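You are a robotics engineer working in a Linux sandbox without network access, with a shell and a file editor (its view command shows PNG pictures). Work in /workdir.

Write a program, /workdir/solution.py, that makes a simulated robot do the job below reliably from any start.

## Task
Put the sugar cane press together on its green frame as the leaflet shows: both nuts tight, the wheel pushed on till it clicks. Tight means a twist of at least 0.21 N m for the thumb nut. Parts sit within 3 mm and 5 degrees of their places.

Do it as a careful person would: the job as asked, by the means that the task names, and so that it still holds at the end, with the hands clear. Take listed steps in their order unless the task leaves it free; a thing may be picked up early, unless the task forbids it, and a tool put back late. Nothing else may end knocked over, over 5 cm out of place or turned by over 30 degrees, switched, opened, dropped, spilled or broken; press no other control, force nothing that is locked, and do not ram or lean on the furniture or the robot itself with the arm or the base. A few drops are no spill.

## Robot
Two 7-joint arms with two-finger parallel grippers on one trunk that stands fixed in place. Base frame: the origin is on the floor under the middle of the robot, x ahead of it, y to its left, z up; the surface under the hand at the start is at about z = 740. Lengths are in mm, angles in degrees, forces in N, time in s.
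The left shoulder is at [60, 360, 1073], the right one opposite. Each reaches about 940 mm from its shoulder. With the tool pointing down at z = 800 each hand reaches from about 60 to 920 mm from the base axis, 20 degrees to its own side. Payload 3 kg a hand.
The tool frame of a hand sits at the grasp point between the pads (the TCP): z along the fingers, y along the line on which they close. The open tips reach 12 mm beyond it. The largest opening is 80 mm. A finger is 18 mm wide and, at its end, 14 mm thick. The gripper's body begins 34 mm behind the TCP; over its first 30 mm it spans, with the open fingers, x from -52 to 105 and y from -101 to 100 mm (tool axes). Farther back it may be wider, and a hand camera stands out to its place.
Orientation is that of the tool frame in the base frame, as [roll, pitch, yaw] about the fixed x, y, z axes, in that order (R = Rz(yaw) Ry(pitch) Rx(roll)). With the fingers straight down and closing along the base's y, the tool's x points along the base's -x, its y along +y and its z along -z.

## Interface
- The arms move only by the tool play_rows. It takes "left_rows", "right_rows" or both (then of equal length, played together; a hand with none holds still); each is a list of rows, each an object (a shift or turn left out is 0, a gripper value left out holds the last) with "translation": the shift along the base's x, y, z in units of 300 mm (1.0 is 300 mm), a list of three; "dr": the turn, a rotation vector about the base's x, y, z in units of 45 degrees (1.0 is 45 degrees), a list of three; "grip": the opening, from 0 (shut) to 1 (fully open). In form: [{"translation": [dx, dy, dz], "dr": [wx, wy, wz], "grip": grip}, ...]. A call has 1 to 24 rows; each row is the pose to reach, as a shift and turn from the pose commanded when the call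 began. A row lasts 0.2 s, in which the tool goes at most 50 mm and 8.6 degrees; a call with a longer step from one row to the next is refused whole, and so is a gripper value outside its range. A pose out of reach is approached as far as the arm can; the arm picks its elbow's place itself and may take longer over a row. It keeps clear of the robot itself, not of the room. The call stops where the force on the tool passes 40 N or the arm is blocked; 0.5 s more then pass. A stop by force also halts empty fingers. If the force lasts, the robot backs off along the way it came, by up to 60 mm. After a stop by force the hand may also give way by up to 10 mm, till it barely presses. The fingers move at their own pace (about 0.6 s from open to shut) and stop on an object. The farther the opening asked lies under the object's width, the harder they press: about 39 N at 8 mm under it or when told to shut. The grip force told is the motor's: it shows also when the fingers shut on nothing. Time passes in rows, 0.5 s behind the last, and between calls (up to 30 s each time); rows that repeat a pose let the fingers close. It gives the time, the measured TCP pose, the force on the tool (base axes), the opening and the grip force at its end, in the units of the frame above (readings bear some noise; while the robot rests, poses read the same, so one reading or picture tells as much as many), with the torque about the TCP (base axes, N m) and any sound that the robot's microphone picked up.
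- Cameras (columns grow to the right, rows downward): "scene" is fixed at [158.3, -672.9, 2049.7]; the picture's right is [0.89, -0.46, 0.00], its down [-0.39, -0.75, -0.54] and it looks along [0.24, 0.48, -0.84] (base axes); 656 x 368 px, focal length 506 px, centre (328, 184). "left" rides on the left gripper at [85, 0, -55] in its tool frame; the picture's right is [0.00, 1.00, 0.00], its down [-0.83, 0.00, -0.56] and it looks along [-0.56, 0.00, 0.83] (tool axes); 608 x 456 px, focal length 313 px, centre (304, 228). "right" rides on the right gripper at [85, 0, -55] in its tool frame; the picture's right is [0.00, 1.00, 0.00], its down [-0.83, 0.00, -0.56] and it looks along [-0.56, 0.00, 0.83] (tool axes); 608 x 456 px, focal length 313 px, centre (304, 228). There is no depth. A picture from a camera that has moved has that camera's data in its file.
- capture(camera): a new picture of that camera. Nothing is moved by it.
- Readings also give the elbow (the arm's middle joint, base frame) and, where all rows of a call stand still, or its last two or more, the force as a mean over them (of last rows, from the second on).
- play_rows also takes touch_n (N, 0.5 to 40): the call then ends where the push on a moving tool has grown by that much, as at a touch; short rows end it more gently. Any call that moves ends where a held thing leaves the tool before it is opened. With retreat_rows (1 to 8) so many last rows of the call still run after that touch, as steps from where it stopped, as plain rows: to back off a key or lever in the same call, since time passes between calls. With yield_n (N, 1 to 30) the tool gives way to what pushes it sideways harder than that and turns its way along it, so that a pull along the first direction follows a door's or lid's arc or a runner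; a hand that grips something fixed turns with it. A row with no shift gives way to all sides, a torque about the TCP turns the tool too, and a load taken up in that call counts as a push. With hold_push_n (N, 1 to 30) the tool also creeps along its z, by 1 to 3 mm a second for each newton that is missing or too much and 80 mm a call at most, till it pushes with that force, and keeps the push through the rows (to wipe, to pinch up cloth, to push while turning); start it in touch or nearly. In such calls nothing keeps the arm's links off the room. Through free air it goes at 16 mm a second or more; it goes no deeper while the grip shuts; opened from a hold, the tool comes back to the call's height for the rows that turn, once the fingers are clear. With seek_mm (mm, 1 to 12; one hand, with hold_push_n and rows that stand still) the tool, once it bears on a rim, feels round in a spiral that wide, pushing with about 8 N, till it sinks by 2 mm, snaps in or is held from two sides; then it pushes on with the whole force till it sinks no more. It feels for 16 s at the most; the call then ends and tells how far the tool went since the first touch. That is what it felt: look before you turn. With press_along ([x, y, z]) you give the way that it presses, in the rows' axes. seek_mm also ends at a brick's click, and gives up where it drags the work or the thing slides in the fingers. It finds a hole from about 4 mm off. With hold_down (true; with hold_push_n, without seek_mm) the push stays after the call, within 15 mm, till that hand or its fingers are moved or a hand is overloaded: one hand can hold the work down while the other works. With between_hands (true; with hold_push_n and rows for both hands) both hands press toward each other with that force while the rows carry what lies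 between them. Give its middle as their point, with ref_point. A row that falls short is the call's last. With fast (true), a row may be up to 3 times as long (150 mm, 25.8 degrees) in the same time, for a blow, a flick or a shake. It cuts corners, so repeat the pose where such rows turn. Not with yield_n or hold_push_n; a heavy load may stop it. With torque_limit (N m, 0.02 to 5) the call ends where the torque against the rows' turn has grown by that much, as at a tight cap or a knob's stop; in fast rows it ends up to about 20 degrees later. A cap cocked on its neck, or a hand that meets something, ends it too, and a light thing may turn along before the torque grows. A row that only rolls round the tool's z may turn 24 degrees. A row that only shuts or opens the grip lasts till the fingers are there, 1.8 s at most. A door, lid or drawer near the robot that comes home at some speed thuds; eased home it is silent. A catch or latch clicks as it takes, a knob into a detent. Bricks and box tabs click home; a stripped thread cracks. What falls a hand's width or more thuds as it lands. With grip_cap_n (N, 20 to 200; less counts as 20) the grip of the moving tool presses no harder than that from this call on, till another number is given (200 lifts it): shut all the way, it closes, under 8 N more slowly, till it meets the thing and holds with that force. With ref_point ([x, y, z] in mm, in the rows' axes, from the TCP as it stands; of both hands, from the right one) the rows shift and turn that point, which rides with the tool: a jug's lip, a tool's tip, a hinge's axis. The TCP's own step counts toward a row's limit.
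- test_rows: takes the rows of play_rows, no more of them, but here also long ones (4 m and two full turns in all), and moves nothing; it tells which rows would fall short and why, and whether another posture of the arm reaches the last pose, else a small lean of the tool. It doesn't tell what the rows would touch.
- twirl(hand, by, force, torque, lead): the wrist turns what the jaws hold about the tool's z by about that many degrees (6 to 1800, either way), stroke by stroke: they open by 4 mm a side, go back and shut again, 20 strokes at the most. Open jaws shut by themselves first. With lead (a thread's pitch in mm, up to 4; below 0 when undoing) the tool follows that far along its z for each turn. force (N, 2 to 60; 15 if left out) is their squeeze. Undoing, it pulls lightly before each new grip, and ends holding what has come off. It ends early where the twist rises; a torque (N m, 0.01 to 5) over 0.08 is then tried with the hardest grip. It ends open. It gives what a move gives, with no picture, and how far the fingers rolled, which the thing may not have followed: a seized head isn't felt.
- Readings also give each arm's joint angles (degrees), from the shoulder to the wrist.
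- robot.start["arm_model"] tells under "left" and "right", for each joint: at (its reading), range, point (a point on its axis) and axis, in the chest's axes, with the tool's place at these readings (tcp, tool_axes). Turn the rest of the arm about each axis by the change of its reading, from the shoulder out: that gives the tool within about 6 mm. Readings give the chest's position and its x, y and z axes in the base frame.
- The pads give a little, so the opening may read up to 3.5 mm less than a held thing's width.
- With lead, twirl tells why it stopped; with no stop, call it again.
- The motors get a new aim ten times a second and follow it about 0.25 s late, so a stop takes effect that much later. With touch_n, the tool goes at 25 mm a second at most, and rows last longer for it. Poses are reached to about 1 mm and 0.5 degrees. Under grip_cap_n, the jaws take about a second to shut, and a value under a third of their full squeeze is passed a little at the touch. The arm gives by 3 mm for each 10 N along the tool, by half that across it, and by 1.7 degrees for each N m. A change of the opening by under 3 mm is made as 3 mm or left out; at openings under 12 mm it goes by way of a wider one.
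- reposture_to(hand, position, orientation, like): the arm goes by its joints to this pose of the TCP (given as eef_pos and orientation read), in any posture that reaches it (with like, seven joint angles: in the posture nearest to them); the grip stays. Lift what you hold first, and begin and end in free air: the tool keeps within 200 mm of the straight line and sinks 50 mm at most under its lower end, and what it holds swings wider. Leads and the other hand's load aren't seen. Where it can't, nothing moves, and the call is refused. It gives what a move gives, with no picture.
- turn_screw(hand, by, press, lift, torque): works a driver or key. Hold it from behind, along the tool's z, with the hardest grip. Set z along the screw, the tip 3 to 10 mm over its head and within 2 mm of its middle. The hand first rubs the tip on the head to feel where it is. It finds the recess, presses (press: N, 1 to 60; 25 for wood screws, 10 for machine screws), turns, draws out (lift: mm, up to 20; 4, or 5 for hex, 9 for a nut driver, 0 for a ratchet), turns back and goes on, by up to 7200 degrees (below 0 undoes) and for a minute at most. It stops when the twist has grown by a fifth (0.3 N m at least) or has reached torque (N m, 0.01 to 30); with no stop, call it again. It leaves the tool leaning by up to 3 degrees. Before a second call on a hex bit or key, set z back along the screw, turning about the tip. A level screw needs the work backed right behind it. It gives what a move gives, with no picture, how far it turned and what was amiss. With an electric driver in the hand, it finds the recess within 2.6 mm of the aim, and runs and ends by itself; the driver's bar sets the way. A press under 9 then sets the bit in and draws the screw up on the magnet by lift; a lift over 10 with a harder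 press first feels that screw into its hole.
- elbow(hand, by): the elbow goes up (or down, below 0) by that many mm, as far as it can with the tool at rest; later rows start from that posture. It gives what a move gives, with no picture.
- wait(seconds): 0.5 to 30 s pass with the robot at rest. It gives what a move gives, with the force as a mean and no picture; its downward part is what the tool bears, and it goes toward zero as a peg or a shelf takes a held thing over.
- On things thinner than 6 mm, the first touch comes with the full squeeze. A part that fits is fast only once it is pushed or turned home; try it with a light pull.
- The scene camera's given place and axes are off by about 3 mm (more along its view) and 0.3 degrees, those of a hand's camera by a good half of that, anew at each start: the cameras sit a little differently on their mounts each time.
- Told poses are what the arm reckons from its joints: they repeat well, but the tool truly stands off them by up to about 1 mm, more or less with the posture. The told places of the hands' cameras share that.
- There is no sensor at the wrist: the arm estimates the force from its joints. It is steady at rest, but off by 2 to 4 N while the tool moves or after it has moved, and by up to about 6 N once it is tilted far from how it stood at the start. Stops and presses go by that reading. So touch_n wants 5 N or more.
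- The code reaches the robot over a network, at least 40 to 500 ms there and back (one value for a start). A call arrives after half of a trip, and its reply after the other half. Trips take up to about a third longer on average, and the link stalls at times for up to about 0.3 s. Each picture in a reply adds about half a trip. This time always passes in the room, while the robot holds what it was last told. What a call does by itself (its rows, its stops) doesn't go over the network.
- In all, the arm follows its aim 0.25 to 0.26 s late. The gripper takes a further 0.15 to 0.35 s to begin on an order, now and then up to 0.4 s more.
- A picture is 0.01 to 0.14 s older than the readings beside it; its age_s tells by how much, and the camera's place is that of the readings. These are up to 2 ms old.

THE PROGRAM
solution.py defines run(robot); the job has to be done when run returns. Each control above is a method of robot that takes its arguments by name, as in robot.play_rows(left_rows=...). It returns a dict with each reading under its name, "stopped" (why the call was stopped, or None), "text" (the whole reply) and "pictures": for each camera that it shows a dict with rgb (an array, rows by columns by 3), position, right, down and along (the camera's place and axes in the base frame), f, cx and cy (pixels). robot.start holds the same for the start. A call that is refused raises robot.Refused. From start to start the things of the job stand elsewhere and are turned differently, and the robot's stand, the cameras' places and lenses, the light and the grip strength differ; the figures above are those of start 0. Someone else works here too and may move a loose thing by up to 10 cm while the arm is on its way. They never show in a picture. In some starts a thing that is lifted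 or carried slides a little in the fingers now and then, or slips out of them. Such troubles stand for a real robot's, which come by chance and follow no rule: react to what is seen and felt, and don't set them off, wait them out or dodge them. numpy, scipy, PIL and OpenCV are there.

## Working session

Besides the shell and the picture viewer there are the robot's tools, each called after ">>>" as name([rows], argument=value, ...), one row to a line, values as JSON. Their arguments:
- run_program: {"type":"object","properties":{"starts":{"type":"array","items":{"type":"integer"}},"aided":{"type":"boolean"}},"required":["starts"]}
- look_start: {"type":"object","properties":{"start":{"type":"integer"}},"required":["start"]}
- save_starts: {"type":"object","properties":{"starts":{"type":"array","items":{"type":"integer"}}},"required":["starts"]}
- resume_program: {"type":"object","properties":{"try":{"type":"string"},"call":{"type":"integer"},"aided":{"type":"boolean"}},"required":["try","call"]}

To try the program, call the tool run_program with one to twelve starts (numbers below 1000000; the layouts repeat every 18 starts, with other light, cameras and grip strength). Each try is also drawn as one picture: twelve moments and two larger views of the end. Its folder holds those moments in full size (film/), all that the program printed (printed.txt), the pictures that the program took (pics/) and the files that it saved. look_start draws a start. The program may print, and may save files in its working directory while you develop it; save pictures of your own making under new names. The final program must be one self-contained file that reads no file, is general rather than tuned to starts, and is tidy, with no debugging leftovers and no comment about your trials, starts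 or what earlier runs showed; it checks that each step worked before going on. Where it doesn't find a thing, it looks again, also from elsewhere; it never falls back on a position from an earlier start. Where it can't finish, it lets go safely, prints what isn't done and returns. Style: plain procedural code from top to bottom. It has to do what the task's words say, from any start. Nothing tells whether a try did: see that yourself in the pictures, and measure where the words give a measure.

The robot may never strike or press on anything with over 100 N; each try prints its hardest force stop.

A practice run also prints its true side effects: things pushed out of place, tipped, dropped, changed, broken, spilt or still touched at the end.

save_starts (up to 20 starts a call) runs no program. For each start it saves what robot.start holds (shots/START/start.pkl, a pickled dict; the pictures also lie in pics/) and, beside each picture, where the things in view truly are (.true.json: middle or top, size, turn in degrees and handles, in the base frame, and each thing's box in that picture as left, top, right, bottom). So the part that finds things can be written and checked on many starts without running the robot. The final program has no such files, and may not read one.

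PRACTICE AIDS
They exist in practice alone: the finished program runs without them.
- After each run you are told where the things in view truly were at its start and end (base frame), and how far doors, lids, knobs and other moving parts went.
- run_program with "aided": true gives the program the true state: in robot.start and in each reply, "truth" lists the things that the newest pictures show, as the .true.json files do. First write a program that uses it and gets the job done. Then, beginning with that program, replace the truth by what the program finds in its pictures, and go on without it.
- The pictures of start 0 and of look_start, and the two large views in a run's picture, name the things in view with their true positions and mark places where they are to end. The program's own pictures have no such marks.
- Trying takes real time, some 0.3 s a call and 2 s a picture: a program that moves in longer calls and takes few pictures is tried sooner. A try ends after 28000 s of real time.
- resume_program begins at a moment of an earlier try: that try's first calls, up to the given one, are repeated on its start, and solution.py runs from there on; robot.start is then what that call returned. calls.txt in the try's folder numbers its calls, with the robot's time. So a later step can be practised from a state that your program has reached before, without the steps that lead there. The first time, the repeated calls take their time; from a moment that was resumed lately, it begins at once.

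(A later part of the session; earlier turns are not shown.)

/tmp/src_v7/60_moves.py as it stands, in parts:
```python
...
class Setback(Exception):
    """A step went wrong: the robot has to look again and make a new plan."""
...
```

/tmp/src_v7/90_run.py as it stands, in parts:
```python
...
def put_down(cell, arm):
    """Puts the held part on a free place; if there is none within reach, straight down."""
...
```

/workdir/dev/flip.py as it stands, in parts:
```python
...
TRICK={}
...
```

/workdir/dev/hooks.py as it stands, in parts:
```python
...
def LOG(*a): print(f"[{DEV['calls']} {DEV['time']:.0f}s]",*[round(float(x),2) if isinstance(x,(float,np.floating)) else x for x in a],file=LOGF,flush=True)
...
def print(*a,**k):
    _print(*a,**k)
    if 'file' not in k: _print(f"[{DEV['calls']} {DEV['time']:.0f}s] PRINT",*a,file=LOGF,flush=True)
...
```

View /tmp/a.png

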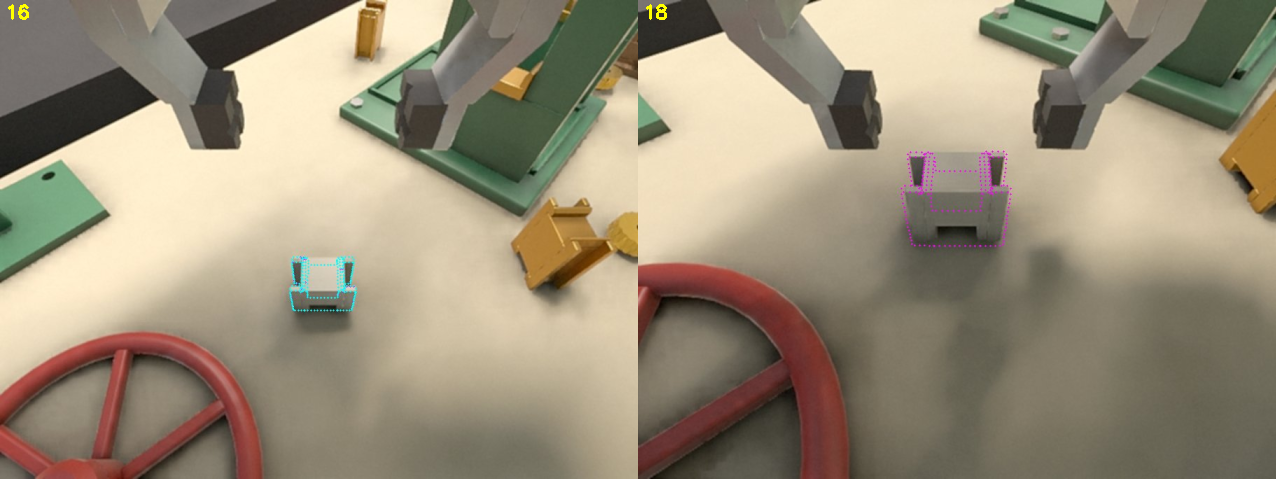

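```bash
cd /workdir && cat dev/flip.py && cat dev/build.py && wc -l src/*.py && cat src/90_run.py
```

```text
# practice: make the program stand a part on its head unknowingly, then see whether it notices and rights it
STEPS=[STEPS[6],STEPS[10]]
TRICK={}
_try_step=try_step; _tell_top=tell_top
def try_step(cell,name,seat,attempt):
    if name not in TRICK:
        ts=sorted(loose_things(cell,[name]),key=lambda t:min([s['cost'] for s in pick_stations(cell,t)],default=99)); ts[1]['seated']=True; t=ts[0]
        mid=KINDS[name]['model']['middle']; t.update(pose=t['pose']@shift(*mid)@turn(x=180)@shift(*-mid),fallen=True); cell['fallen'].add(name); TRICK[name]=0
    ts=loose_things(cell,[name])
    if ts and ts[0]['pose'][2,2]>.9 and not TRICK[name]: TRICK[name]=1; LOG('PRINT trick done')
    _try_step(cell,name,seat,attempt)
def tell_top(thing,view):
    if TRICK.get(thing['kind']): _tell_top(thing,view)
def fit_in(cell,station,seat):
    arm=station['arm']; t=arm['load']; LOG('PRINT would fit',t['kind'],truth_of(t,t['pose'])); put_down(cell,arm); t['seated']=True
def clear_the_way(cell,name): pass
import sys,glob
src=''.join(open(f).read() for f in sorted(glob.glob('/workdir/src/*.py')))
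if sys.argv[1:]==['final']: src=''.join(l for l in src.splitlines(True) if not l.rstrip().endswith('#dbg'))
else:
    src+=open('/workdir/dev/hooks.py').read()
    for extra in sys.argv[1:]: src+='\n'+(open(extra).read() if extra.endswith('.py') else extra)+'\n'
compile(src,'solution.py','exec'); open('/workdir/solution.py','w').write(src); print(len(src.splitlines()),'lines')
   143 src/10_geometry.py
    92 src/20_models.py
    54 src/25_kinds.py
   106 src/30_fit.py
   258 src/35_search.py
    49 src/40_arm.py
    91 src/42_hand.py
    91 src/45_grips.py
   212 src/50_room.py
   257 src/55_plan.py
   120 src/60_moves.py
   156 src/65_look.py
   242 src/70_handle.py
   122 src/90_run.py
  1993 total


# ---------------------------------------------------------------- the job

ATTEMPTS = 14


def set_up(robot):
    start = robot.start
    cell = dict(robot=robot, arms={}, things=[], fallen=set(), clicks=0, doubts=[], keep_free=[],
                table=dict(z=740.0, low=(200, -520), high=(900, 520)))
    for hand, (x, y) in zip(HANDS, ((380, 470), (380, -380))):
        arm = cell["arms"][hand] = read_arm(start, hand)
        arm.update(posture=np.array(start[hand + "_joint angles"]), opening=start[hand + "_gripper_width"], now=told_pose(start, hand),
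                   load=None, failures=[], mount_error=find_mount_error([start["pictures"][hand]]))
        arm["home"] = solve_arm(arm, (shift(x, y, 1300) @ DOWN)[None], arm["posture"][None])[0][0]
    return cell


def carry_out(cell, plan, seat=None):
    """Picks a part up and seats it or puts it aside. Grips that fail with the part still at hand are shunned after that."""
    LOGPLAN(cell, plan)  #dbg
    try:
        pick_up(cell, plan["pick"])
        if "meeting" in plan:
            hand_over(cell, plan)
        if "aside" in plan:
            put_aside(cell, plan["put"])
        else:
            fit_in(cell, plan["put"], seat)
    except Setback:
        for station in [] if cell["lost"]["kind"] else [plan["pick"], plan["put"]]:
            station["arm"]["failures"].append((station["thing"]["kind"], station["grip"]["number"]))
        raise


def clear_the_way(cell, name):
    """Moves parts of later steps that lie badly to a free place, while they can be got at."""
    for thing in loose_things(cell, set(PARTS) - {name}):
        if "lies_badly" not in thing:
            thing["lies_badly"] = lies_badly(cell, thing)
        plan = thing["lies_badly"] and park_plan(cell, thing)
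        if plan:
            carry_out(cell, plan)


def put_down(cell, arm):
    """Puts the held part on a free place; if there is none within reach, straight down."""
    put = held_plan(cell, arm)
    if put:
        return put_aside(cell, put)
    thing = arm["load"]
    slide(cell, arm, shift(z=cell["table"]["z"] - arm["now"][2, 3]) @ arm["now"], 5, touch_n=5)
    let_go(cell, arm, arm["opening"] + 14, 50)
    cell["fallen"].add(thing["kind"])
    lose(cell, thing, "had to be set down where it was")


def try_step(cell, name, seat, attempt):
    """One try at getting a part into its seat, from whatever state the last try has left."""
    for arm in cell["arms"].values():
        if arm["load"]:
            make_way_for(cell, arm)
            put = arm["load"]["kind"] == name and arm["in_sight"] and attempt % 3 and held_plan(cell, arm, seat)
            if put:
                return fit_in(cell, put, seat)
            put_down(cell, arm)
    if cell["lost"]["kind"] or not loose_things(cell, [name]):
        look_for(cell, cell["lost"]["kind"] or name, attempt)
    for thing in loose_things(cell, {name} - {"nut", "wheel"}):
        if any(close(thing["pose"], cell["frame"]["pose"] @ seat @ same) for same in KINDS[name]["alike"]):
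            return thing.update(seated=True)
    clear_the_way(cell, name)
    things = loose_things(cell, [name])
    if not things:
        raise Setback(f"the {name} is not to be seen")
    things = [thing for thing in things if thing["fallen"]] or things
    plan = seat_plan(cell, things, seat)
    righting = things[0]["fallen"] and (not plan or "meeting" in plan) and name != "guard" and park_plan(cell, things[0], 1)
    if plan and not righting:
        return carry_out(cell, plan, seat)
    plan = righting or freeing_plan(cell, things[0], seat)
    if not plan:
        lose(cell, things[0], "is out of reach")
    carry_out(cell, plan)
    raise Setback(f"the {name} could not be fitted from where it lay")


def do_step(cell, name, seat):
    for attempt in range(ATTEMPTS):
        try:
            try_step(cell, name, seat, attempt)
            return True
        except Exception as setback:
            LOGTRACE(setback)  #dbg
            print(f"Setback: {setback}.")
    return False


def rest_arms(cell):
    """Puts down what the hands still hold, and takes them clear."""
    for arm in arms_in_turn(cell) * 2:
        try:
            if arm["load"]:
                put_down(cell, arm)
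            travel(cell, arm, arm["home"])
        except Setback as setback:
            print(f"Setback: {setback}.")


def run(robot):
    cell, steps = set_up(robot), list(STEPS)
    try:
        survey(cell)
        while steps and do_step(cell, *steps[0]):
            steps.pop(0)
    except Setback as setback:
        print(f"Setback: {setback}.")
    rest_arms(cell)
    for doubt in cell["doubts"]:
        print(f"Not sure: {doubt}.")
    print("Not done: " + ", ".join(name for name, _ in steps) + "." if steps else "All parts of the press are in their places.")
```

```bash
cd /workdir && cat src/70_handle.py && cat dev/hooks.py
```

```text
# ---------------------------------------------------------------- picking parts up and fitting them

NUT_PITCH, NUT_TRAVEL = 1.25, 8.0
NUT_TORQUES = (0.4, 0.4, 0.4, 0.33, 0.27, 0.27)


def see_load(cell, arm, view):
    """Measures how the part sits in the fingers: nearly as it did, slid or turned between the pads, or all askew.
    Tells whether the picture shows it there."""
    thing, tool = arm["load"], view["tool"]
    model, held, others = KINDS[thing["kind"]]["model"], tool @ arm["hold"], neighbours(cell, thing)
    near = [np.eye(4), shift(x=2), shift(x=-2), shift(z=3), turn(y=4), turn(y=-4)]
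    slid = [shift(x, 0, z) @ turn(y=a) for x, z, a in box((-5, 0, 5), (-4, 2, 8), range(-28, 29, 7))] + [turn(z=a) for a in range(-18, 19, 6)]
    askew = [shift(z=z) @ turn(*angles) for z in (0, 6) for angles in box((-12, 0, 12), range(-48, 49, 8), (-12, 0, 12))]
    pose, share = held, fit(model, held, [view], np.zeros(6), (2,), others)[1]
    expected = 0.85 * len(visible_edges(model, held, view, others)[0])
    for guesses, freedom, gain, least in ((near, (0.7, 0.2, 0.7, 0.3, 1, 0.3), 0.08, 0), (slid, (2, 0.3, 2, 1, 6, 3), 0.12, 2.5),
                                          (askew, (5, 3, 5, 10, 15, 10), 0.2, 2.5)):
        if guesses is not askew or share < 0.35:
            other, other_share = fit_best(model, held, guesses, [view], np.array(freedom), (10, 7, 4, 3, 2), others, tool, expected)
            if other_share > share + gain and max(apart(other, pose)) > least:
                pose, share = other, other_share
    LOGFIT(cell, "hold", thing, pose, share, view, arm)  #dbg
    arm["in_sight"] = share > 0.27
    if arm["in_sight"]:
        arm["hold"], thing["pose"] = inverse(tool) @ pose, pose
    return arm["in_sight"]


def check_load(cell, arm):
    """Looks at the part in the fingers, and gives the view. If it can't be made out there, that is a setback."""
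    view = look(cell, arm)
    if not see_load(cell, arm, view):
        raise Setback(f"the {arm['load']['kind']} does not sit in the fingers as it should")
    return view


def see_frame(cell, views, spot, load=None):
    """How the frame appears shifted in these views, near this spot: that takes out the errors of the arm and its camera."""
    frame = cell["frame"]
    pose, share = fit(KINDS["frame"]["model"], frame["pose"], views, np.array([2, 2, 1.5, 0.25, 0.25, 0.3]), (8, 5, 3, 2, 1.5),
                      models_of(thing for thing in cell["things"] if thing is not frame and thing is not load), shift(*spot))
    LOGFRAME(cell, pose, share, views[-1], spot)  #dbg
    return pose @ inverse(frame["pose"]) if share > 0.15 else np.eye(4)


def close_on(cell, arm, thing, grip):
    set_jaws(cell, arm, 0)
    if not max(1, grip["width"] - 4.5) < arm["opening"] < grip["width"] + 4:
        set_jaws(cell, arm, grip["openings"][0][0])
        slide(cell, arm, arm["now"] @ shift(z=-50))
        raise Setback(f"the fingers missed the {thing['kind']}")
    arm.update(load=thing, grip=grip, hold=inverse(grip["pose"]), in_sight=True)


def let_go(cell, arm, opening, back):
    arm["load"] = None
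    set_jaws(cell, arm, opening)
    slide(cell, arm, arm["now"] @ shift(z=-back))


def pick_up(cell, station):
    arm, thing = station["arm"], station["thing"]
    planned, views = thing["pose"], []
    on_part = inverse(planned) @ station["tool"]
    make_way_for(cell, arm)
    set_jaws(cell, arm, station["opening"])
    travel(cell, arm, station["backed"])
    for back in (32, 0):
        views.append(look(cell, arm))
        if not (find_again(cell, thing, views[-1:]) and find_again(cell, thing, views)):
            lose(cell, thing, "is not where it was")
        if not back and thing["kind"] in cell["fallen"] & set(TOP_LINES):
            tell_top(thing, views[-1])
        if max(apart(planned, thing["pose"])) > 12:
            raise Setback(f"the {thing['kind']} does not lie as it seemed to")
        creep(cell, arm, thing["pose"] @ on_part @ shift(z=-back))
    close_on(cell, arm, thing, station["grip"])
    thing["came_from"], begin = thing["pose"], arm["now"]
    if slide(cell, arm, shift(*LIFT[0]) @ begin, 8):
        slide(cell, arm, begin, 10, touch_n=7)
        let_go(cell, arm, station["opening"], station["back"])
        raise Setback(f"the {thing['kind']} is caught on something")
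    check_load(cell, arm)


def hand_over(cell, plan):
    giver, taker, meeting = plan["pick"]["arm"], plan["put"]["arm"], plan["meeting"]
    thing, grip = giver["load"], plan["put"]["grip"]
    set_jaws(cell, taker, grip["openings"][0][0])
    travel(cell, giver, meeting["give"])
    check_load(cell, giver)
    travel(cell, taker, meeting["backed"])
    check_load(cell, giver)
    goal = thing["pose"] @ plan["pick"]["grip"]["pose"] @ meeting["between"]
    look(cell, taker)
    for back in (45, 0):
        creep(cell, taker, goal @ shift(z=-back))
    close_on(cell, taker, thing, grip)
    let_go(cell, giver, plan["pick"]["opening"], 70)
    check_load(cell, taker)
    make_way_for(cell, taker)


def put_aside(cell, station):
    """Lowers the held part to its place till it touches, lets go of it and looks how it lies."""
    arm, place = station["arm"], station["rest"] @ station["same"]
    thing = arm["load"]
    travel(cell, arm, station["lifted"])
    see_load(cell, arm, look(cell, arm))
    home = station["place"] @ station["same"] @ inverse(arm["hold"])
    if not slide(cell, arm, shift(z=10) @ home, 3, touch_n=7):
        slide(cell, arm, shift(z=-2) @ home, 1.2, touch_n=5)
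    let_go(cell, arm, station["opening"], station["back"])
    thing.update(pose=place, fallen=thing["fallen"] and bool(place[2, :3] @ KINDS[thing["kind"]]["rests"][0][2, :3] < 0.9), lies_badly=False)
    if not find_again(cell, thing, [look(cell, arm)]):
        cell["fallen"].add(thing["kind"])
        lose(cell, thing, "is not where it was put")


def line_up(cell, arm, place, offset, views):
    """Brings the held part to this offset from its place, by new views, which are added to those that it has been lined up by.
    Gives the tool pose that will have it in its place."""
    for _ in range(4):
        views.append(dict(check_load(cell, arm), held=models_of([arm["load"]])))
        home = see_frame(cell, [views[0], *views[1:][-2:]], place[:3, 3] + offset * (0, 0.5, 0.5), arm["load"]) @ place @ inverse(arm["hold"])
        off, askew = apart(shift(*offset) @ home, arm["now"])
        if off < 0.35 and askew < 0.6:
            break
        creep(cell, arm, shift(*offset) @ home)
        if off < 1 and askew < 1.2:
            break
    return home


def feel_in(cell, arm, home, out):
    """Slides the held part in, giving way sideways if it catches. Gives how far it stays short of its place."""
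    for options in (dict(touch_n=7), dict(touch_n=14, yield_n=4)):
        slide(cell, arm, shift(*-0.7 * out) @ home, 3, **options)
        off = (arm["now"] - home)[:3, 3]
        LOG("short", off @ out, off)  #dbg
        if off @ out < 4:
            break
        home = shift(*off - (off @ out) * out) @ home
    return off @ out


def tilt_in(cell, arm, seat, same):
    """Starts the guard into its channel by one lower corner: tilted, over against that side's stop, and upright again."""
    for y, z, tilt in ((5, 64, 6), (5, 53.3, 6), (-4, 53.3, 6), (-3, 42, 0)):
        pose = seat @ shift(-1, y, z - 50) @ turn(x=tilt) @ shift(z=50) @ same
        slide(cell, arm, pose @ inverse(arm["hold"]), 3, touch_n=10)


def lay_flat(cell, arm, seat):
    """Loosens the grip on the tilted strainer, and leads its tab to the middle with the nearer fingertip."""
    arm["load"] = None
    set_jaws(cell, arm, 18)
    x, _, z = min(apply(inverse(seat) @ arm["now"], box((0,), (-9, 9), (12,))), key=lambda tip: tip[0])
    slide(cell, arm, shift(*seat[:3, :3] @ (-3.9 - x, 0, 25 - z)) @ arm["now"], 2, touch_n=7)


def tighten(cell, arm, nut):
    """Lets the nut settle on its stud, where it has this pose, and turns it down. Tells whether it has got tight."""
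    arm["load"], turned = None, 0.0
    set_jaws(cell, arm, arm["opening"] + 7)
    top = nut @ arm["grip"]["pose"] @ shift(z=-2.5)
    slide(cell, arm, top, 3, touch_n=7)
    for torque in NUT_TORQUES:
        reply = command(cell, arm, "twirl", hand=arm["hand"], by=1800, force=35, torque=torque, lead=NUT_PITCH)
        if "torque" in (reply["stopped"] or ""):
            return True
        turned += abs(reply["fingers rolled"])
        due = top @ shift(z=min(NUT_PITCH * turned / 360, NUT_TRAVEL))
        slide(cell, arm, shift(*(due - arm["now"])[:3, 3]) @ arm["now"], 3, touch_n=7)
    return False


def click_on(cell, arm, out, clicks):
    """Pushes the wheel straight on, harder each time, till there is one more click. Tells whether there was."""
    for push in (18, 30, 30):
        if cell["clicks"] == clicks:
            command(cell, arm, "play_rows", **{arm["hand"] + "_rows": [{}] * 15}, hold_push_n=push, press_along=list(-out))
    for _ in range(3):
        if cell["clicks"] == clicks and slide(cell, arm, shift(*-4 * out) @ arm["now"], 0.3):
            break
    return cell["clicks"] > clicks


def fit_in(cell, station, seat):
    """Brings the held part into its seat, makes it fast if it has to be, lets go of it and checks that it sits there."""
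    arm, place, seat = station["arm"], station["place"] @ station["same"], cell["frame"]["pose"] @ seat
    thing, name, out = arm["load"], arm["load"]["kind"], seat[:3, 2]
    stops, views = [seat[:3, :3] @ stop for stop in KINDS[name]["stops"]], []
    travel(cell, arm, station["lifted"])
    home = line_up(cell, arm, place, stops[0], views)
    for stop in stops[1:]:
        creep(cell, arm, shift(*stop) @ home)
    home = line_up(cell, arm, place, stops[-1], views)
    seen_seat, clicks, fast = home @ arm["hold"] @ inverse(place) @ seat, cell["clicks"], True
    if name == "guard":
        tilt_in(cell, arm, seen_seat, station["same"])
    if feel_in(cell, arm, home, out) > (9 if name == "nut" else 4):
        for stop in stops[::-1]:
            slide(cell, arm, shift(*stop) @ home, 8)
        raise Setback(f"the {name} did not go in")
    if name == "strainer":
        lay_flat(cell, arm, seen_seat)
    if name == "nut":
        fast = tighten(cell, arm, home @ arm["hold"])
    if name == "wheel":
        fast = click_on(cell, arm, out, clicks)
    LOG("fast", fast)  #dbg
    EXTRA(cell, arm)  #dbg
    let_go(cell, arm, station["opening"], 50)
    thing["pose"] = place if name == "wheel" else seat @ station["same"]
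    check_seat(cell, arm, thing, out)
    if not fast:
        cell["doubts"].append(f"the {name} is in its place but did not prove to be fast")


def check_seat(cell, arm, thing, out):
    """Looks whether the part has the pose that it should have by now; if it seems not to, from above as well."""
    model, wanted, views = KINDS[thing["kind"]]["model"], thing["pose"], [look(cell, arm)]
    guesses = [shift(*height * out) for height in (0, 4, 9, 16)]
    for more in ((), (20, 0), (40, -40 * arm["side"])):
        views += look_down(cell, arm, *wanted[:2, 3], 380, *more) if more else []
        seen = [dict(view, pose=inverse(see_frame(cell, [view], wanted[:3, 3])) @ view["pose"]) for view in views]
        pose, share = fit_best(model, wanted, guesses, seen, np.ones(6), (6, 4, 3, 2, 1.5), neighbours(cell, thing))
        LOGFIT(cell, "seat", thing, pose, share, seen[-1])  #dbg
        if share > 0.3 and close(pose, wanted):
            thing["seated"] = True
            return
    cell["fallen"].add(thing["kind"])
    lose(cell, thing, "is not in its place")


def close(pose, wanted):
    off, askew = apart(pose, wanted)
    return off < 3 and askew < 5


# ---- dev hooks
import pickle, time, traceback, os, re
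np.set_printoptions(suppress=True,precision=1,linewidth=200)
DEV=dict(truth={},n=0,calls=0,t0=time.process_time(),time=0)
NAMES={'juice pan':'pan','strainer':'strainer','plain roller':'plain roller','drive roller':'drive roller','bronze bearing':'bronze bearing','nylon bearing':'nylon bearing','finger guard':'guard','top plate':'top plate','thumb nut':'nut','hand wheel':'wheel','roller rest':'rest','guard stand':'stand','leaflet':'leaflet'}
LOGF=open('log.txt','w')
def LOG(*a): print(f"[{DEV['calls']} {DEV['time']:.0f}s]",*[round(float(x),2) if isinstance(x,(float,np.floating)) else x for x in a],file=LOGF,flush=True)
def LOGCALL(cell,arm,control,arguments,r):
    DEV['time']=r['time_s']; h=arm['hand']
    snd=[l for l in r['text'].split('\n') if 'sound' in l.lower() or 'heard' in l.lower()]
    extra={k:v for k,v in arguments.items() if not k.endswith('_rows') and k not in('position','orientation','like','hand')}
    if r['stopped'] or snd or control not in('play_rows','reposture_to') or 'hold_push_n' in extra:
        LOG(' !',control,h,extra,r['stopped'],snd,'F',r[h+'_force'],'w',r[h+'_gripper_width'], r.get('fingers rolled',''),r[h+'_eef_pos'] if control=='twirl' or 'hold_push_n' in extra else '')
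    elif VERBOSE: LOG('  ',control,h,extra,r[h+'_eef_pos'],'F',r[h+'_force'],'w',r[h+'_gripper_width'],np.round(r[h+'_joint angles']))
def LOGLOOK(cell,arm,view): view['id']=DEV['calls']
def truth_of(thing,pose):
    mid=apply(pose,KINDS[thing['kind']]['model']['middle'])
    c=[t for t in DEV.get('now',[]) if NAMES.get(t['name'])==thing['kind']]
    if not c: return ''
    t=min(c,key=lambda t:np.linalg.norm(mid-t['centre'])); return f"true{np.array(t['centre'])-mid} tilt{t['tilt']}"
def draw(view,items,name):
    im=cv2.resize((255*(view['rgb']/255.)**.7).astype(np.uint8),None,fx=1.5,fy=1.5,interpolation=cv2.INTER_CUBIC)
    for (m,T,others),col in zip(items,[(255,0,255),(0,255,255)]):
        for u,v in (project(view,apply(T,visible_edges(m,T,view,others)[0]))+.5)*1.5-.5: cv2.circle(im,(int(round(u)),int(round(v))),1,col,-1)
    cv2.imwrite(name,im[::-1,::-1,::-1],[cv2.IMWRITE_JPEG_QUALITY,85])
def LOGFIT(cell,tag,thing,pose,share,view,arm=None):
    if tag=='found': return LOG(tag,thing['kind'],pose[:3,3],share)
    if arm: d=inverse(view['tool'])@pose@inverse(arm['hold']); d=np.r_[d[:3,3],turn_vector(d)]
    else: d=np.r_[pose[:3,3]-thing['pose'][:3,3],turn_vector(pose@inverse(thing['pose']))]
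    LOG(' ',tag,thing['kind'],d,share,truth_of(thing,pose))
    view.setdefault('items',[]).insert(0,(KINDS[thing['kind']]['model'],pose,[] if arm else neighbours(cell,thing)))
    draw(view,view['items'],f"v{view['id']:03d}.jpg")
    if arm: pickle.dump(dict(view={k:view[k] for k in('tool','pose','f','centre','rgb')},opening=arm['opening'],kind=thing['kind'],hold=arm['hold'],pose=pose,things=[dict(t) for t in cell['things']]),open(f"h{view['id']:03d}.pkl",'wb')) if SAVE else None
def LOGFRAME(cell,pose,share,view,spot):
    d=pose@inverse(cell['frame']['pose']); LOG('   frame',apply(d,spot)-spot,turn_vector(d).round(2),share)
    view.setdefault('items',[]).append((KINDS['frame']['model'],pose,neighbours(cell,cell['frame']))); draw(view,view['items'],f"v{view['id']:03d}.jpg")
def desc(s): return f"{s['arm']['hand'][0]}#{s['grip']['number']} c{s['cost']:.1f} o{s['opening']-s['grip']['width']:.0f} b{s['back']} t{np.degrees(np.arccos(-s['tool'][2,2].clip(-1,1))):.0f}"
def LOGPLAN(cell,p): LOG('PLAN',p['pick']['thing']['kind'],desc(p['pick']),'HAND' if 'meeting' in p else 'ASIDE' if 'aside' in p else '>',desc(p['put']),f"cpu{time.process_time()-DEV['t0']:.0f}")
def CHECKPOINT(cell,loc):
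    pickle.dump(dict(cell={k:v for k,v in cell.items() if k!='robot'},loc={k:v for k,v in loc.items() if k!='cell'}),open(f"c{DEV['calls']:03d}.pkl",'wb'))
def EXTRA(cell,arm): pass
def LOGOFFER(spot,offers): pass
def LOGLOST(cell,arm,thing):
    p=(arm['now']@arm['hold'])[:3,3]; LOG('LOST',thing['kind'],'from pick',p-thing['came_from'][:3,3],'in frame',apply(inverse(cell['frame']['pose']),p))
def LOGRUMMAGE(cell,name,views):
    DEV['t1']=time.process_time()
    pickle.dump(dict(name=name,views=[{k:v[k] for k in('tool','pose','f','centre','rgb','blind','id')} for v in views],known=[{k:t[k] for k in('kind','pose','seated','fallen')} for t in cell['things']],table=cell['table'],lost_at=cell['lost']['pose'][:3,3],truth=DEV.get('all',[]),
      arms={h:{k:v for k,v in a.items() if k!='load'} for h,a in cell['arms'].items()}),open(f"r{DEV['calls']:03d}.pkl",'wb'))
def LOGFOUND(cell,name,views):
    t=cell['things'][-1]; dt=f"{time.process_time()-DEV['t1']:.0f}s"
    if missing(cell,[name]) and t['kind']!=name: return LOG('RUMMAGE',name,'NONE',dt)
    L=inverse(cell['frame']['pose'])@t['pose']; DEV['now']=DEV.get('all',[])
    LOG('RUMMAGE',name,L[:3,3],'up',L[2,:3],t['merit'],truth_of(t,t['pose']),dt)
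    for v in views[:4]: draw(v,[(KINDS[name]['model'],t['pose'],neighbours(cell,t))],f"v{v['id']:03d}.jpg")
class Stop(BaseException): pass
def STOP(cell): raise Stop()
class Spy:
    def __init__(s,robot): s.r=robot; s.start=robot.start; s.Refused=robot.Refused
    def __getattr__(s,name):
        def call(**kw):
            try: r=getattr(s.r,name)(**kw)
            except s.Refused as e:
                LOG(' ! refused',name,str(e)[:60],{k:np.round(v).tolist() if k!='hand' else v for k,v in kw.items() if 'rows' not in k},'at',{h:np.round(DEV['r'][h+'_joint angles']).tolist() for h in HANDS}); raise
            if name!='capture': DEV['r']=r
            DEV['calls']+=1
            if name=='capture' and 'truth' in r:
                DEV['now']=r['truth']; names={t['name'] for t in r['truth']}; DEV['all']=r['truth']+[t for t in DEV.get('all',[]) if t['name'] not in names]
            return r
        return call
_print=print
def print(*a,**k):
    _print(*a,**k)
    if 'file' not in k: _print(f"[{DEV['calls']} {DEV['time']:.0f}s] PRINT",*a,file=LOGF,flush=True)
VERBOSE=False; SAVE=True
_run=run
def run(robot):
    try: _run(Spy(robot))
    except Stop: pass
    except Exception: traceback.print_exc(file=__import__('sys').stdout)
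    LOG('END cpu',time.process_time()-DEV['t0'])

def LOGTRACE(e):
    if not isinstance(e,Setback): LOG('PRINT BUG',traceback.format_exc())
```

```bash
cd /workdir && python - <<'E'
s=open('dev/flip.py').read()
s=s.replace("""put_down(cell,arm); t['seated']=True
""","""put_down(cell,arm)
    if not TRICK.get(t['kind']): TRICK[t['kind']]=1; LOG('PRINT trick done'); raise Setback('trick')
    t['seated']=True
""")
open('dev/flip.py','w').write(s)
E
cat dev/flip.py; grep -n "def tell_top" -A22 src/65_look.py; python dev/build.py dev/flip.py
```

```text
# practice: make the program stand a part on its head unknowingly, then see whether it notices and rights it
STEPS=[STEPS[6],STEPS[10]]
TRICK={}
_try_step=try_step; _tell_top=tell_top
def try_step(cell,name,seat,attempt):
    if name not in TRICK:
        ts=sorted(loose_things(cell,[name]),key=lambda t:min([s['cost'] for s in pick_stations(cell,t)],default=99)); ts[1]['seated']=True; t=ts[0]
        mid=KINDS[name]['model']['middle']; t.update(pose=t['pose']@shift(*mid)@turn(x=180)@shift(*-mid),fallen=True); cell['fallen'].add(name); TRICK[name]=0
    ts=loose_things(cell,[name])
    if ts and ts[0]['pose'][2,2]>.9 and not TRICK[name]: TRICK[name]=1; LOG('PRINT trick done')
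    _try_step(cell,name,seat,attempt)
def tell_top(thing,view):
    if TRICK.get(thing['kind']): _tell_top(thing,view)
def fit_in(cell,station,seat):
    arm=station['arm']; t=arm['load']; LOG('PRINT would fit',t['kind'],truth_of(t,t['pose'])); put_down(cell,arm)
    if not TRICK.get(t['kind']): TRICK[t['kind']]=1; LOG('PRINT trick done'); raise Setback('trick')
    t['seated']=True
def clear_the_way(cell,name): pass
62:def tell_top(thing, view):
63-    """Sets which end of a standing nut or nylon bearing is up, if the view looks down on it: the top is smooth, the underside has steps."""
64-    middle = KINDS[thing["kind"]]["model"]["middle"]
65-    over = shift(*middle) @ turn(x=180) @ shift(*-middle)
66-    upright = thing["pose"] if thing["pose"][2, 2] > 0 else thing["pose"] @ over
67-    if upright[2, 2] > 0.9 and unit(view["pose"][:3, 3] - upright[:3, 3])[2] > 0.6:
68-        shade = np.log(sample(view["tone"], project(view, apply(upright, TOP_LINES[thing["kind"]]))).mean(2) + 20)
69-        stepped = np.median(np.ptp(shade[:, 2:] - shade[:, :-2], axis=1)) > 0.22
70-        LOG("top", thing["kind"], np.median(np.ptp(shade[:, 2:] - shade[:, :-2], axis=1)), thing["pose"][2, 2])  #dbg
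71-        thing.update(pose=upright @ over if stepped else upright, fallen=thing["fallen"] or stepped)
72-
73-
74-def missing(cell, names):
75-    """The names, each as often as a thing of that kind is not known."""
76-    return [name for name in sorted(set(names))
77-            for _ in range(max(PARTS.count(name), 1) - sum(thing["kind"] == name for thing in cell["things"]))]
78-
79-
80-def take_stock(cell, views, least_merit=0.3):
81-    """Forgets the loose things that the views show to be gone, and looks in the views for all that isn't known."""
82-    for thing in loose_things(cell, ["rest", "stand", *PARTS]):
83-        model, others = KINDS[thing["kind"]]["model"], neighbours(cell, thing)
84-        clear = [view for view in views if sight(model, thing["pose"], view, others) > 0.6]
2098 lines
```

>>> run_program(starts=[127], aided=true)

```text
start 127: the program ran to its end; ended at 179 s after 60 calls; force stops 0; side effects: none; picture: runs/030_start127/film.png
truly, at the start (base frame, mm): juice pan middle [392.0, 219.0, 755.0], turned -15.0 degrees; strainer middle [379.0, 431.0, 758.0], turned 124.0 degrees; plain roller middle [553.0, 274.0, 776.0], turned -91.0 degrees; drive roller middle [631.0, 260.0, 776.0], turned -91.0 degrees; bronze bearing middle [662.0, 45.0, 764.0], turned 91.0 degrees; nylon bearing middle [571.0, -146.0, 755.0], turned 155.0 degrees; bronze bearing middle [317.0, -72.0, 764.0], turned -11.0 degrees; nylon bearing middle [331.0, -146.0, 755.0], turned 97.0 degrees; finger guard middle [677.0, -186.0, 753.0], turned 89.0 degrees; top plate middle [311.0, -362.0, 754.0], turned -97.0 degrees; thumb nut middle [609.0, 96.0, 748.0], turned 175.0 degrees; thumb nut middle [313.0, -17.0, 748.0], turned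 77.0 degrees; hand wheel middle [468.0, -347.0, 772.0], turned -60.0 degrees; roller rest middle [591.0, 257.0, 759.0], turned -91.0 degrees; guard stand middle [605.0, -287.0, 754.0], turned -92.0 degrees
truly, at the end (base frame, mm): 
Setback: trick.
Setback: the nylon bearing does not lie as it seemed to.
Setback: can't multiply sequence by non-int of type 'numpy.bool'.
Setback: can't multiply sequence by non-int of type 'numpy.bool'.
Setback: can't multiply sequence by non-int of type 'numpy.bool'.
Setback: can't multiply sequence by non-int of type 'numpy.bool'.
Setback: can't multiply sequence by non-int of type 'numpy.bool'.
Setback: can't multiply sequence by non-int of type 'numpy.bool'.
Setback: can't multiply sequence by non-int of type 'numpy.bool'.
Setback: can't multiply sequence by non-int of type 'numpy.bool'.
Setback: can't multiply sequence by non-int of type 'numpy.bool'.
Setback: can't multiply sequence by non-int of type 'numpy.bool'.
Setback: can't multiply sequence by non-int of type 'numpy.bool'.
Setback: can't multiply sequence by non-int of type 'numpy.bool'.
Not done: nylon bearing, nut.
```

```bash
cd /workdir && cut -c1-200 runs/030_start127/log.txt | head -70; grep -n '"fallen"\]' src/*.py
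```

```text
[12 20s] found leaflet [818.4 -55.5 738.5] 0.63
[12 20s] found guard [ 676.8 -187.   762.9] 0.78
[12 20s] found wheel [ 467.3 -347.1  738.9] 0.75
[12 20s] found top plate [ 311.  -363.9  739. ] 0.65
[12 20s] found pan [392.3 218.  738.6] 0.61
[12 20s] found strainer [377.4 432.9 738.4] 0.58
[12 20s] found plain roller [552.  258.9 774.5] 0.5
[12 20s] found drive roller [630.8 257.9 774.5] 0.48
[12 20s] found stand [ 605.5 -289.5  738.7] 0.72
[12 20s] found rest [591.1 258.4 738.6] 0.59
[12 20s] found nut [311.6 -17.5 738.5] 0.6
[12 20s] found bronze bearing [661.8  45.2 737.7] 0.6
[12 20s] found bronze bearing [316.6 -73.6 738.4] 0.6
[12 20s] found nut [609.   96.6 738.3] 0.57
[12 20s] found nylon bearing [ 570.6 -147.1  738.9] 0.73
[12 20s] found nylon bearing [ 330.2 -147.   738.1] 0.64
[12 20s] PLAN nylon bearing r#153 c3.6 o14 b110 t15 HAND l#3 c2.4 o14 b110 t0 cpu47
[16 60s]   again nylon bearing [ 1.1  1.   0.2  0.6  0.7 -0.4] 0.41 true[-0.6 -0.   1.4] tilt0
[16 60s]   again nylon bearing [ 0.1 -0.   0.1  0.   0.2 -0. ] 0.41 true[-0.6 -0.   1.3] tilt0
[18 65s]   again nylon bearing [ 1.7 -1.4  1.5 -0.3 -1.6 -0.4] 0.38 true[-2.7  1.4 -0.2] tilt0
[18 65s]   again nylon bearing [-0.4  0.9 -0.4 -0.2  0.3  0.6] 0.37 true[-2.2  0.5  0.2] tilt0
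[22 72s]   hold nylon bearing [ 0.1 -0.2  0.5  0.   1.6 -0.1] 0.29 true[-2.2  0.1  0.2] tilt0
[26 95s]   hold nylon bearing [ 0.2 -0.2 -0.1  0.2  0.8 -0.1] 0.36 true[0.3 2.  0.2] tilt127
[28 101s]   hold nylon bearing [-0.  0.  0. -0. -0. -0.] 0.39 true[-0.7  1.7  0.2] tilt127
[35 116s]   hold nylon bearing [-0.1 -0.1 -1.6  1.7  4.9 -0.6] 0.7 true[ 0.3 -1.1  0.6] tilt127
[37 124s] PRINT would fit nylon bearing true[ 0.3 -1.1  0.6] tilt127
[44 136s]   hold nylon bearing [-0.6  0.2  0.7 -0.1  0.8  0.2] 0.64 true[-0.3 -1.3  1.2] tilt175
[46 144s]  ! play_rows left {'touch_n': 5} stopped in row 10 (left hand): the force on the tool changed by as much as was asked; the commanded pose now lies on the row's line, as far along as the tool
[49 148s]   again nylon bearing [ 0.   0.6  0.6  0.1 -0.   1.6] 0.71 
[49 148s] PRINT trick done
[49 148s] PRINT Setback: trick.
[49 148s] PLAN nylon bearing r#10 c1.8 o14 b110 t0 > r#10 c2.6 o14 b110 t0 cpu74
[49 148s] way out [ 0.4 -9.3 18.7]
[54 165s] way in [  0.3   8.8 -17.9]
[56 167s]   again nylon bearing [ 1.7 -1.9 -0.1 -0.  -0.  -0. ] 0.65 
[56 167s]   again nylon bearing [ 0. -0.  0. -0. -0. -0.] 0.65 
[58 173s]   again nylon bearing [-1.6  1.  -2.5 -0.2 -0.1 -0.1] 0.49 
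[58 173s]   again nylon bearing [ 0.8 -0.3  0.5 -0.2 -0.4  0.3] 0.56 
[58 173s] top nylon bearing 0.38 1.0
[58 173s] PRINT Setback: the nylon bearing does not lie as it seemed to.
[58 173s] PRINT BUG Traceback (most recent call last):
  File "solution.py", line 1963, in do_step
    try_step(cell, name, seat, attempt)
    ~~~~~~~~^^^^^^^^^^^^^^^^^^^^^^^^^^^
  File "solution.py", line 2090, in try_step
    _try_step(cell,name,seat,attempt)
    ~~~~~~~~~^^^^^^^^^^^^^^^^^^^^^^^^
  File "solution.py", line 1949, in try_step
    plan = seat_plan(cell, things, seat)
  File "solution.py", line 1318, in seat_plan
    picks, puts = [pick for thing in things for pick in pick_stations(cell, thing)], seat_stations(cell, things[0], seat)
                                                        ~~~~~~~~~~~~~^^^^^^^^^^^^^
  File "solution.py", line 1156, in pick_stations
    found = stations(cell, thing, places, LIFT, what["grips"] + what["spare"] * thing["fallen"])
                                                                ~~~~~~~~~~~~~~^~~~~~~~~~~~~~~~~
TypeError: can't multiply sequence by non-int of type 'numpy.bool'

[58 173s] PRINT Setback: can't multiply sequence by non-int of type 'numpy.bool'.
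[58 173s] PRINT BUG Traceback (most recent call last):
  File "solution.py", line 1963, in do_step
    try_step(cell, name, seat, attempt)
    ~~~~~~~~^^^^^^^^^^^^^^^^^^^^^^^^^^^
  File "solution.py", line 2090, in try_step
    _try_step(cell,name,seat,attempt)
    ~~~~~~~~~^^^^^^^^^^^^^^^^^^^^^^^^
  File "solution.py", line 1949, in try_step
    plan = seat_plan(cell, things, seat)
  File "solution.py", line 1318, in seat_plan
    picks, puts = [pick for thing in things for pick in pick_stations(cell, thing)], seat_stations(cell, things[0], seat)
                                                        ~~~~~~~~~~~~~^^^^^^^^^^^^^
src/55_plan.py:60:    found = stations(cell, thing, places, LIFT, what["grips"] + what["spare"] * thing["fallen"])
src/55_plan.py:170:    lies = what["falls"] if thing["fallen"] and what["model"]["radius"] < 40 else what["rests"][:1]
src/55_plan.py:184:    for slant in what["slants"][:None if thing["fallen"] or thing["kind"] == "guard" else 1]:
src/55_plan.py:194:    picks = list(cheapest(pick_stations(cell, thing)).values())[:60 if thing["fallen"] or thing["kind"] == "guard" else 8]
src/55_plan.py:198:    from_top = [way for way in KINDS[thing["kind"]]["grips"] + KINDS[thing["kind"]]["spare"] if thing["fallen"] and way["pose"][2, 2] < -0.6]
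src/55_plan.py:256:    places = sum(places_for(cell, thing), [(thing["came_from"], 10 * thing["fallen"])] + [(place, cost + 15) for place, cost in hanging])
src/60_moves.py:38:    cell["fallen"].add(thing["kind"])
src/65_look.py:54:    freedom = np.maximum(lying_freedom(max(what["play"], 3 * thing["fallen"]), 5), (0, 0, 1.5, 0, 0, 0))
src/65_look.py:71:        thing.update(pose=upright @ over if stepped else upright, fallen=thing["fallen"] or stepped)
src/65_look.py:87:    for name in missing(cell, cell["fallen"]):
src/65_look.py:92:        names = missing(cell, set(group) - cell["fallen"])
src/65_look.py:155:    cell["fallen"].update(missing(cell, [name]))
src/70_handle.py:75:        if not back and thing["kind"] in cell["fallen"] & set(TOP_LINES):
src/70_handle.py:117:    thing.update(pose=place, fallen=thing["fallen"] and bool(place[2, :3] @ KINDS[thing["kind"]]["rests"][0][2, :3] < 0.9), lies_badly=False)
src/70_handle.py:119:        cell["fallen"].add(thing["kind"])
src/70_handle.py:236:    cell["fallen"].add(thing["kind"])
src/90_run.py:55:    cell["fallen"].add(thing["kind"])
src/90_run.py:77:    things = [thing for thing in things if thing["fallen"]] or things
src/90_run.py:79:    righting = things[0]["fallen"] and (not plan or "meeting" in plan) and name != "guard" and park_plan(cell, things[0], 1)
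```

```bash
cd /workdir && python - <<'E'
exec(open('dev/ed.py').read())
import inspect; print(inspect.signature(sub))
E
cat dev/ed.py; sed -i 's/what\["grips"\] + what\["spare"\] \* thing\["fallen"\])/what["grips"] + (what["spare"] if thing["fallen"] else []))/' src/55_plan.py
sed -i 's/stepped = np.median(np.ptp(shade\[:, 2:\] - shade\[:, :-2\], axis=1)) > 0.22/stepped = bool(np.median(np.ptp(shade[:, 2:] - shade[:, :-2], axis=1)) > 0.22)/' src/65_look.py
sed -n 60p src/55_plan.py; sed -n 69p src/65_look.py; grep -n '\] \* (\|\] \* [a-z]\|) \* (' src/5*.py src/6*.py src/35*.py src/45*.py | cut -c1-200; python dev/build.py dev/flip.py
```

```text
(f, a, b, n=1)
def sub(f,a,b,n=1):
    f='/workdir/'+f if not f.startswith('/') else f
    s=open(f).read(); assert s.count(a)>=1,(f,a); assert n==0 or s.count(a)==n,(f,a,s.count(a)); open(f,'w').write(s.replace(a,b))
def redef(f,name,new):
    import re
    f='/workdir/'+f; s=open(f).read(); a=s.index('def '+name+'('); m=re.search(r'\n\n\n(?=\S)',s[a:]); b=a+m.start()+1 if m else len(s)
    open(f,'w').write(s[:a]+new.strip('\n')+'\n'+s[b:])
    found = stations(cell, thing, places, LIFT, what["grips"] + (what["spare"] if thing["fallen"] else []))
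        stepped = bool(np.median(np.ptp(shade[:, 2:] - shade[:, :-2], axis=1)) > 0.22)
src/50_room.py:151:    return np.array([shift(*mark[:3]) @ turn(*mark[3] * carry["axis"]) @ carry["tool"] for mark in marks])
src/50_room.py:165:    return np.linalg.norm(other - one) * np.mean((1 + (heights / 50) ** 2) * (1 + 4 * crowded))
src/50_room.py:200:    gone = np.cumsum(np.r_[0, np.linalg.norm(np.diff(marks, axis=0) * (1, 1, 1, 6), axis=1)])
src/50_room.py:201:    postures = arm["posture"] + gone[:, None] / max(gone[-1], 1) * (goal - arm["posture"])
src/55_plan.py:48:    costs += (-arm["side"] * tools[:, 1, 3]).clip(0) / 250
src/65_look.py:114:            for view in look_down(cell, arm, frame[0, 3] + ahead, frame[1, 3] + arm["side"] * y, distance, lean)]
src/35_search.py:25:    plain, glare = (1 - red) * (1 - green), ramp(view["rgb"][..., 1].astype(np.float32), 235, 250)
src/35_search.py:27:                wood=ramp(warm, 0.06, 0.14) * (1 - red) * ramp(blue, -0.7, -0.45),
src/35_search.py:95:    total = sum(sample(np.dstack([v["colours"][what["colour"]] * v["free"], v["free"]]), project(v, plane), cv2.BORDER_CONSTANT)
src/35_search.py:118:        directions = cv2.GaussianBlur(view["directions"] * view["free"][..., None], (0, 0), blur) * max(1, blur / 1.3)
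src/35_search.py:120:                    + [np.dstack([view["colours"][colour] * view["free"], view["free"]]) for colour, _ in what["paint"]])
src/35_search.py:133:                    agree = seen[..., 0] * (along[:, 1] ** 2 - along[:, 0] ** 2) - seen[..., 1] * 2 * along[:, 0] * along[:, 1]
src/35_search.py:148:        total = sum(sample(np.dstack([v["colours"][colour] * v["free"], v["free"]]), project(v, apply(pose, places))[None],
src/35_search.py:242:    belief = (0.9 + 0.1 * upright) * (1 - max(sunk - 3, 0) / 25) * ramp(np.float64(shown), 0.4, 1.5)
src/35_search.py:243:    return dict(thing, pose=shift(z=max(sunk - 1, 0)) @ pose, merit=thing["merit"] * belief, fallen=True)
2098 lines
```

>>> run_program(starts=[127], aided=true)

```text
start 127: the program ran to its end; ended at 780 s after 259 calls; force stops 0; side effects: none; picture: runs/031_start127/film.png
truly, at the start (base frame, mm): juice pan middle [392.0, 219.0, 755.0], turned -15.0 degrees; strainer middle [379.0, 431.0, 758.0], turned 124.0 degrees; plain roller middle [553.0, 274.0, 776.0], turned -91.0 degrees; drive roller middle [631.0, 260.0, 776.0], turned -91.0 degrees; bronze bearing middle [662.0, 45.0, 764.0], turned 91.0 degrees; nylon bearing middle [571.0, -146.0, 755.0], turned 155.0 degrees; bronze bearing middle [317.0, -72.0, 764.0], turned -11.0 degrees; nylon bearing middle [331.0, -146.0, 755.0], turned 97.0 degrees; finger guard middle [677.0, -186.0, 753.0], turned 89.0 degrees; top plate middle [311.0, -362.0, 754.0], turned -97.0 degrees; thumb nut middle [609.0, 96.0, 748.0], turned 175.0 degrees; thumb nut middle [313.0, -17.0, 748.0], turned 77.0 degrees; hand wheel middle [468.0, -347.0, 772.0], turned -60.0 degrees; roller rest middle [591.0, 257.0, 759.0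], turned -91.0 degrees; guard stand middle [605.0, -287.0, 754.0], turned -92.0 degrees
truly, at the end (base frame, mm): juice pan middle [392.0, 219.0, 755.0], turned -15.0 degrees; strainer middle [379.0, 431.0, 758.0], turned 124.0 degrees; plain roller middle [553.0, 274.0, 776.0], turned -91.0 degrees; drive roller middle [631.0, 260.0, 776.0], turned -91.0 degrees; bronze bearing middle [662.0, 45.0, 764.0], turned 91.0 degrees; nylon bearing middle [490.0, -192.0, 755.0], turned 45.0 degrees; bronze bearing middle [317.0, -72.0, 764.0], turned -11.0 degrees; nylon bearing middle [331.0, -146.0, 755.0], turned 97.0 degrees; finger guard middle [677.0, -186.0, 753.0], turned 89.0 degrees; top plate middle [311.0, -362.0, 754.0], turned -97.0 degrees; thumb nut middle [609.0, 96.0, 748.0], turned 175.0 degrees; thumb nut middle [744.0, 245.0, 748.0], turned -77.0 degrees; hand wheel middle [468.0, -347.0, 772.0], turned -60.0 degrees
Setback: trick.
Setback: the nylon bearing does not lie as it seemed to.
Setback: trick.
Setback: the nut does not lie as it seemed to.
Setback: the nut is out of reach.
Setback: the nut does not lie as it seemed to.
Setback: the nut is out of reach.
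Setback: the nut does not lie as it seemed to.
Setback: the nut is out of reach.
Setback: the nut does not lie as it seemed to.
Setback: the nut is out of reach.
Setback: the nut does not lie as it seemed to.
Setback: the nut is out of reach.
Setback: the nut does not lie as it seemed to.
Setback: the nut is out of reach.
Setback: the nut does not lie as it seemed to.
Not done: nut.
```

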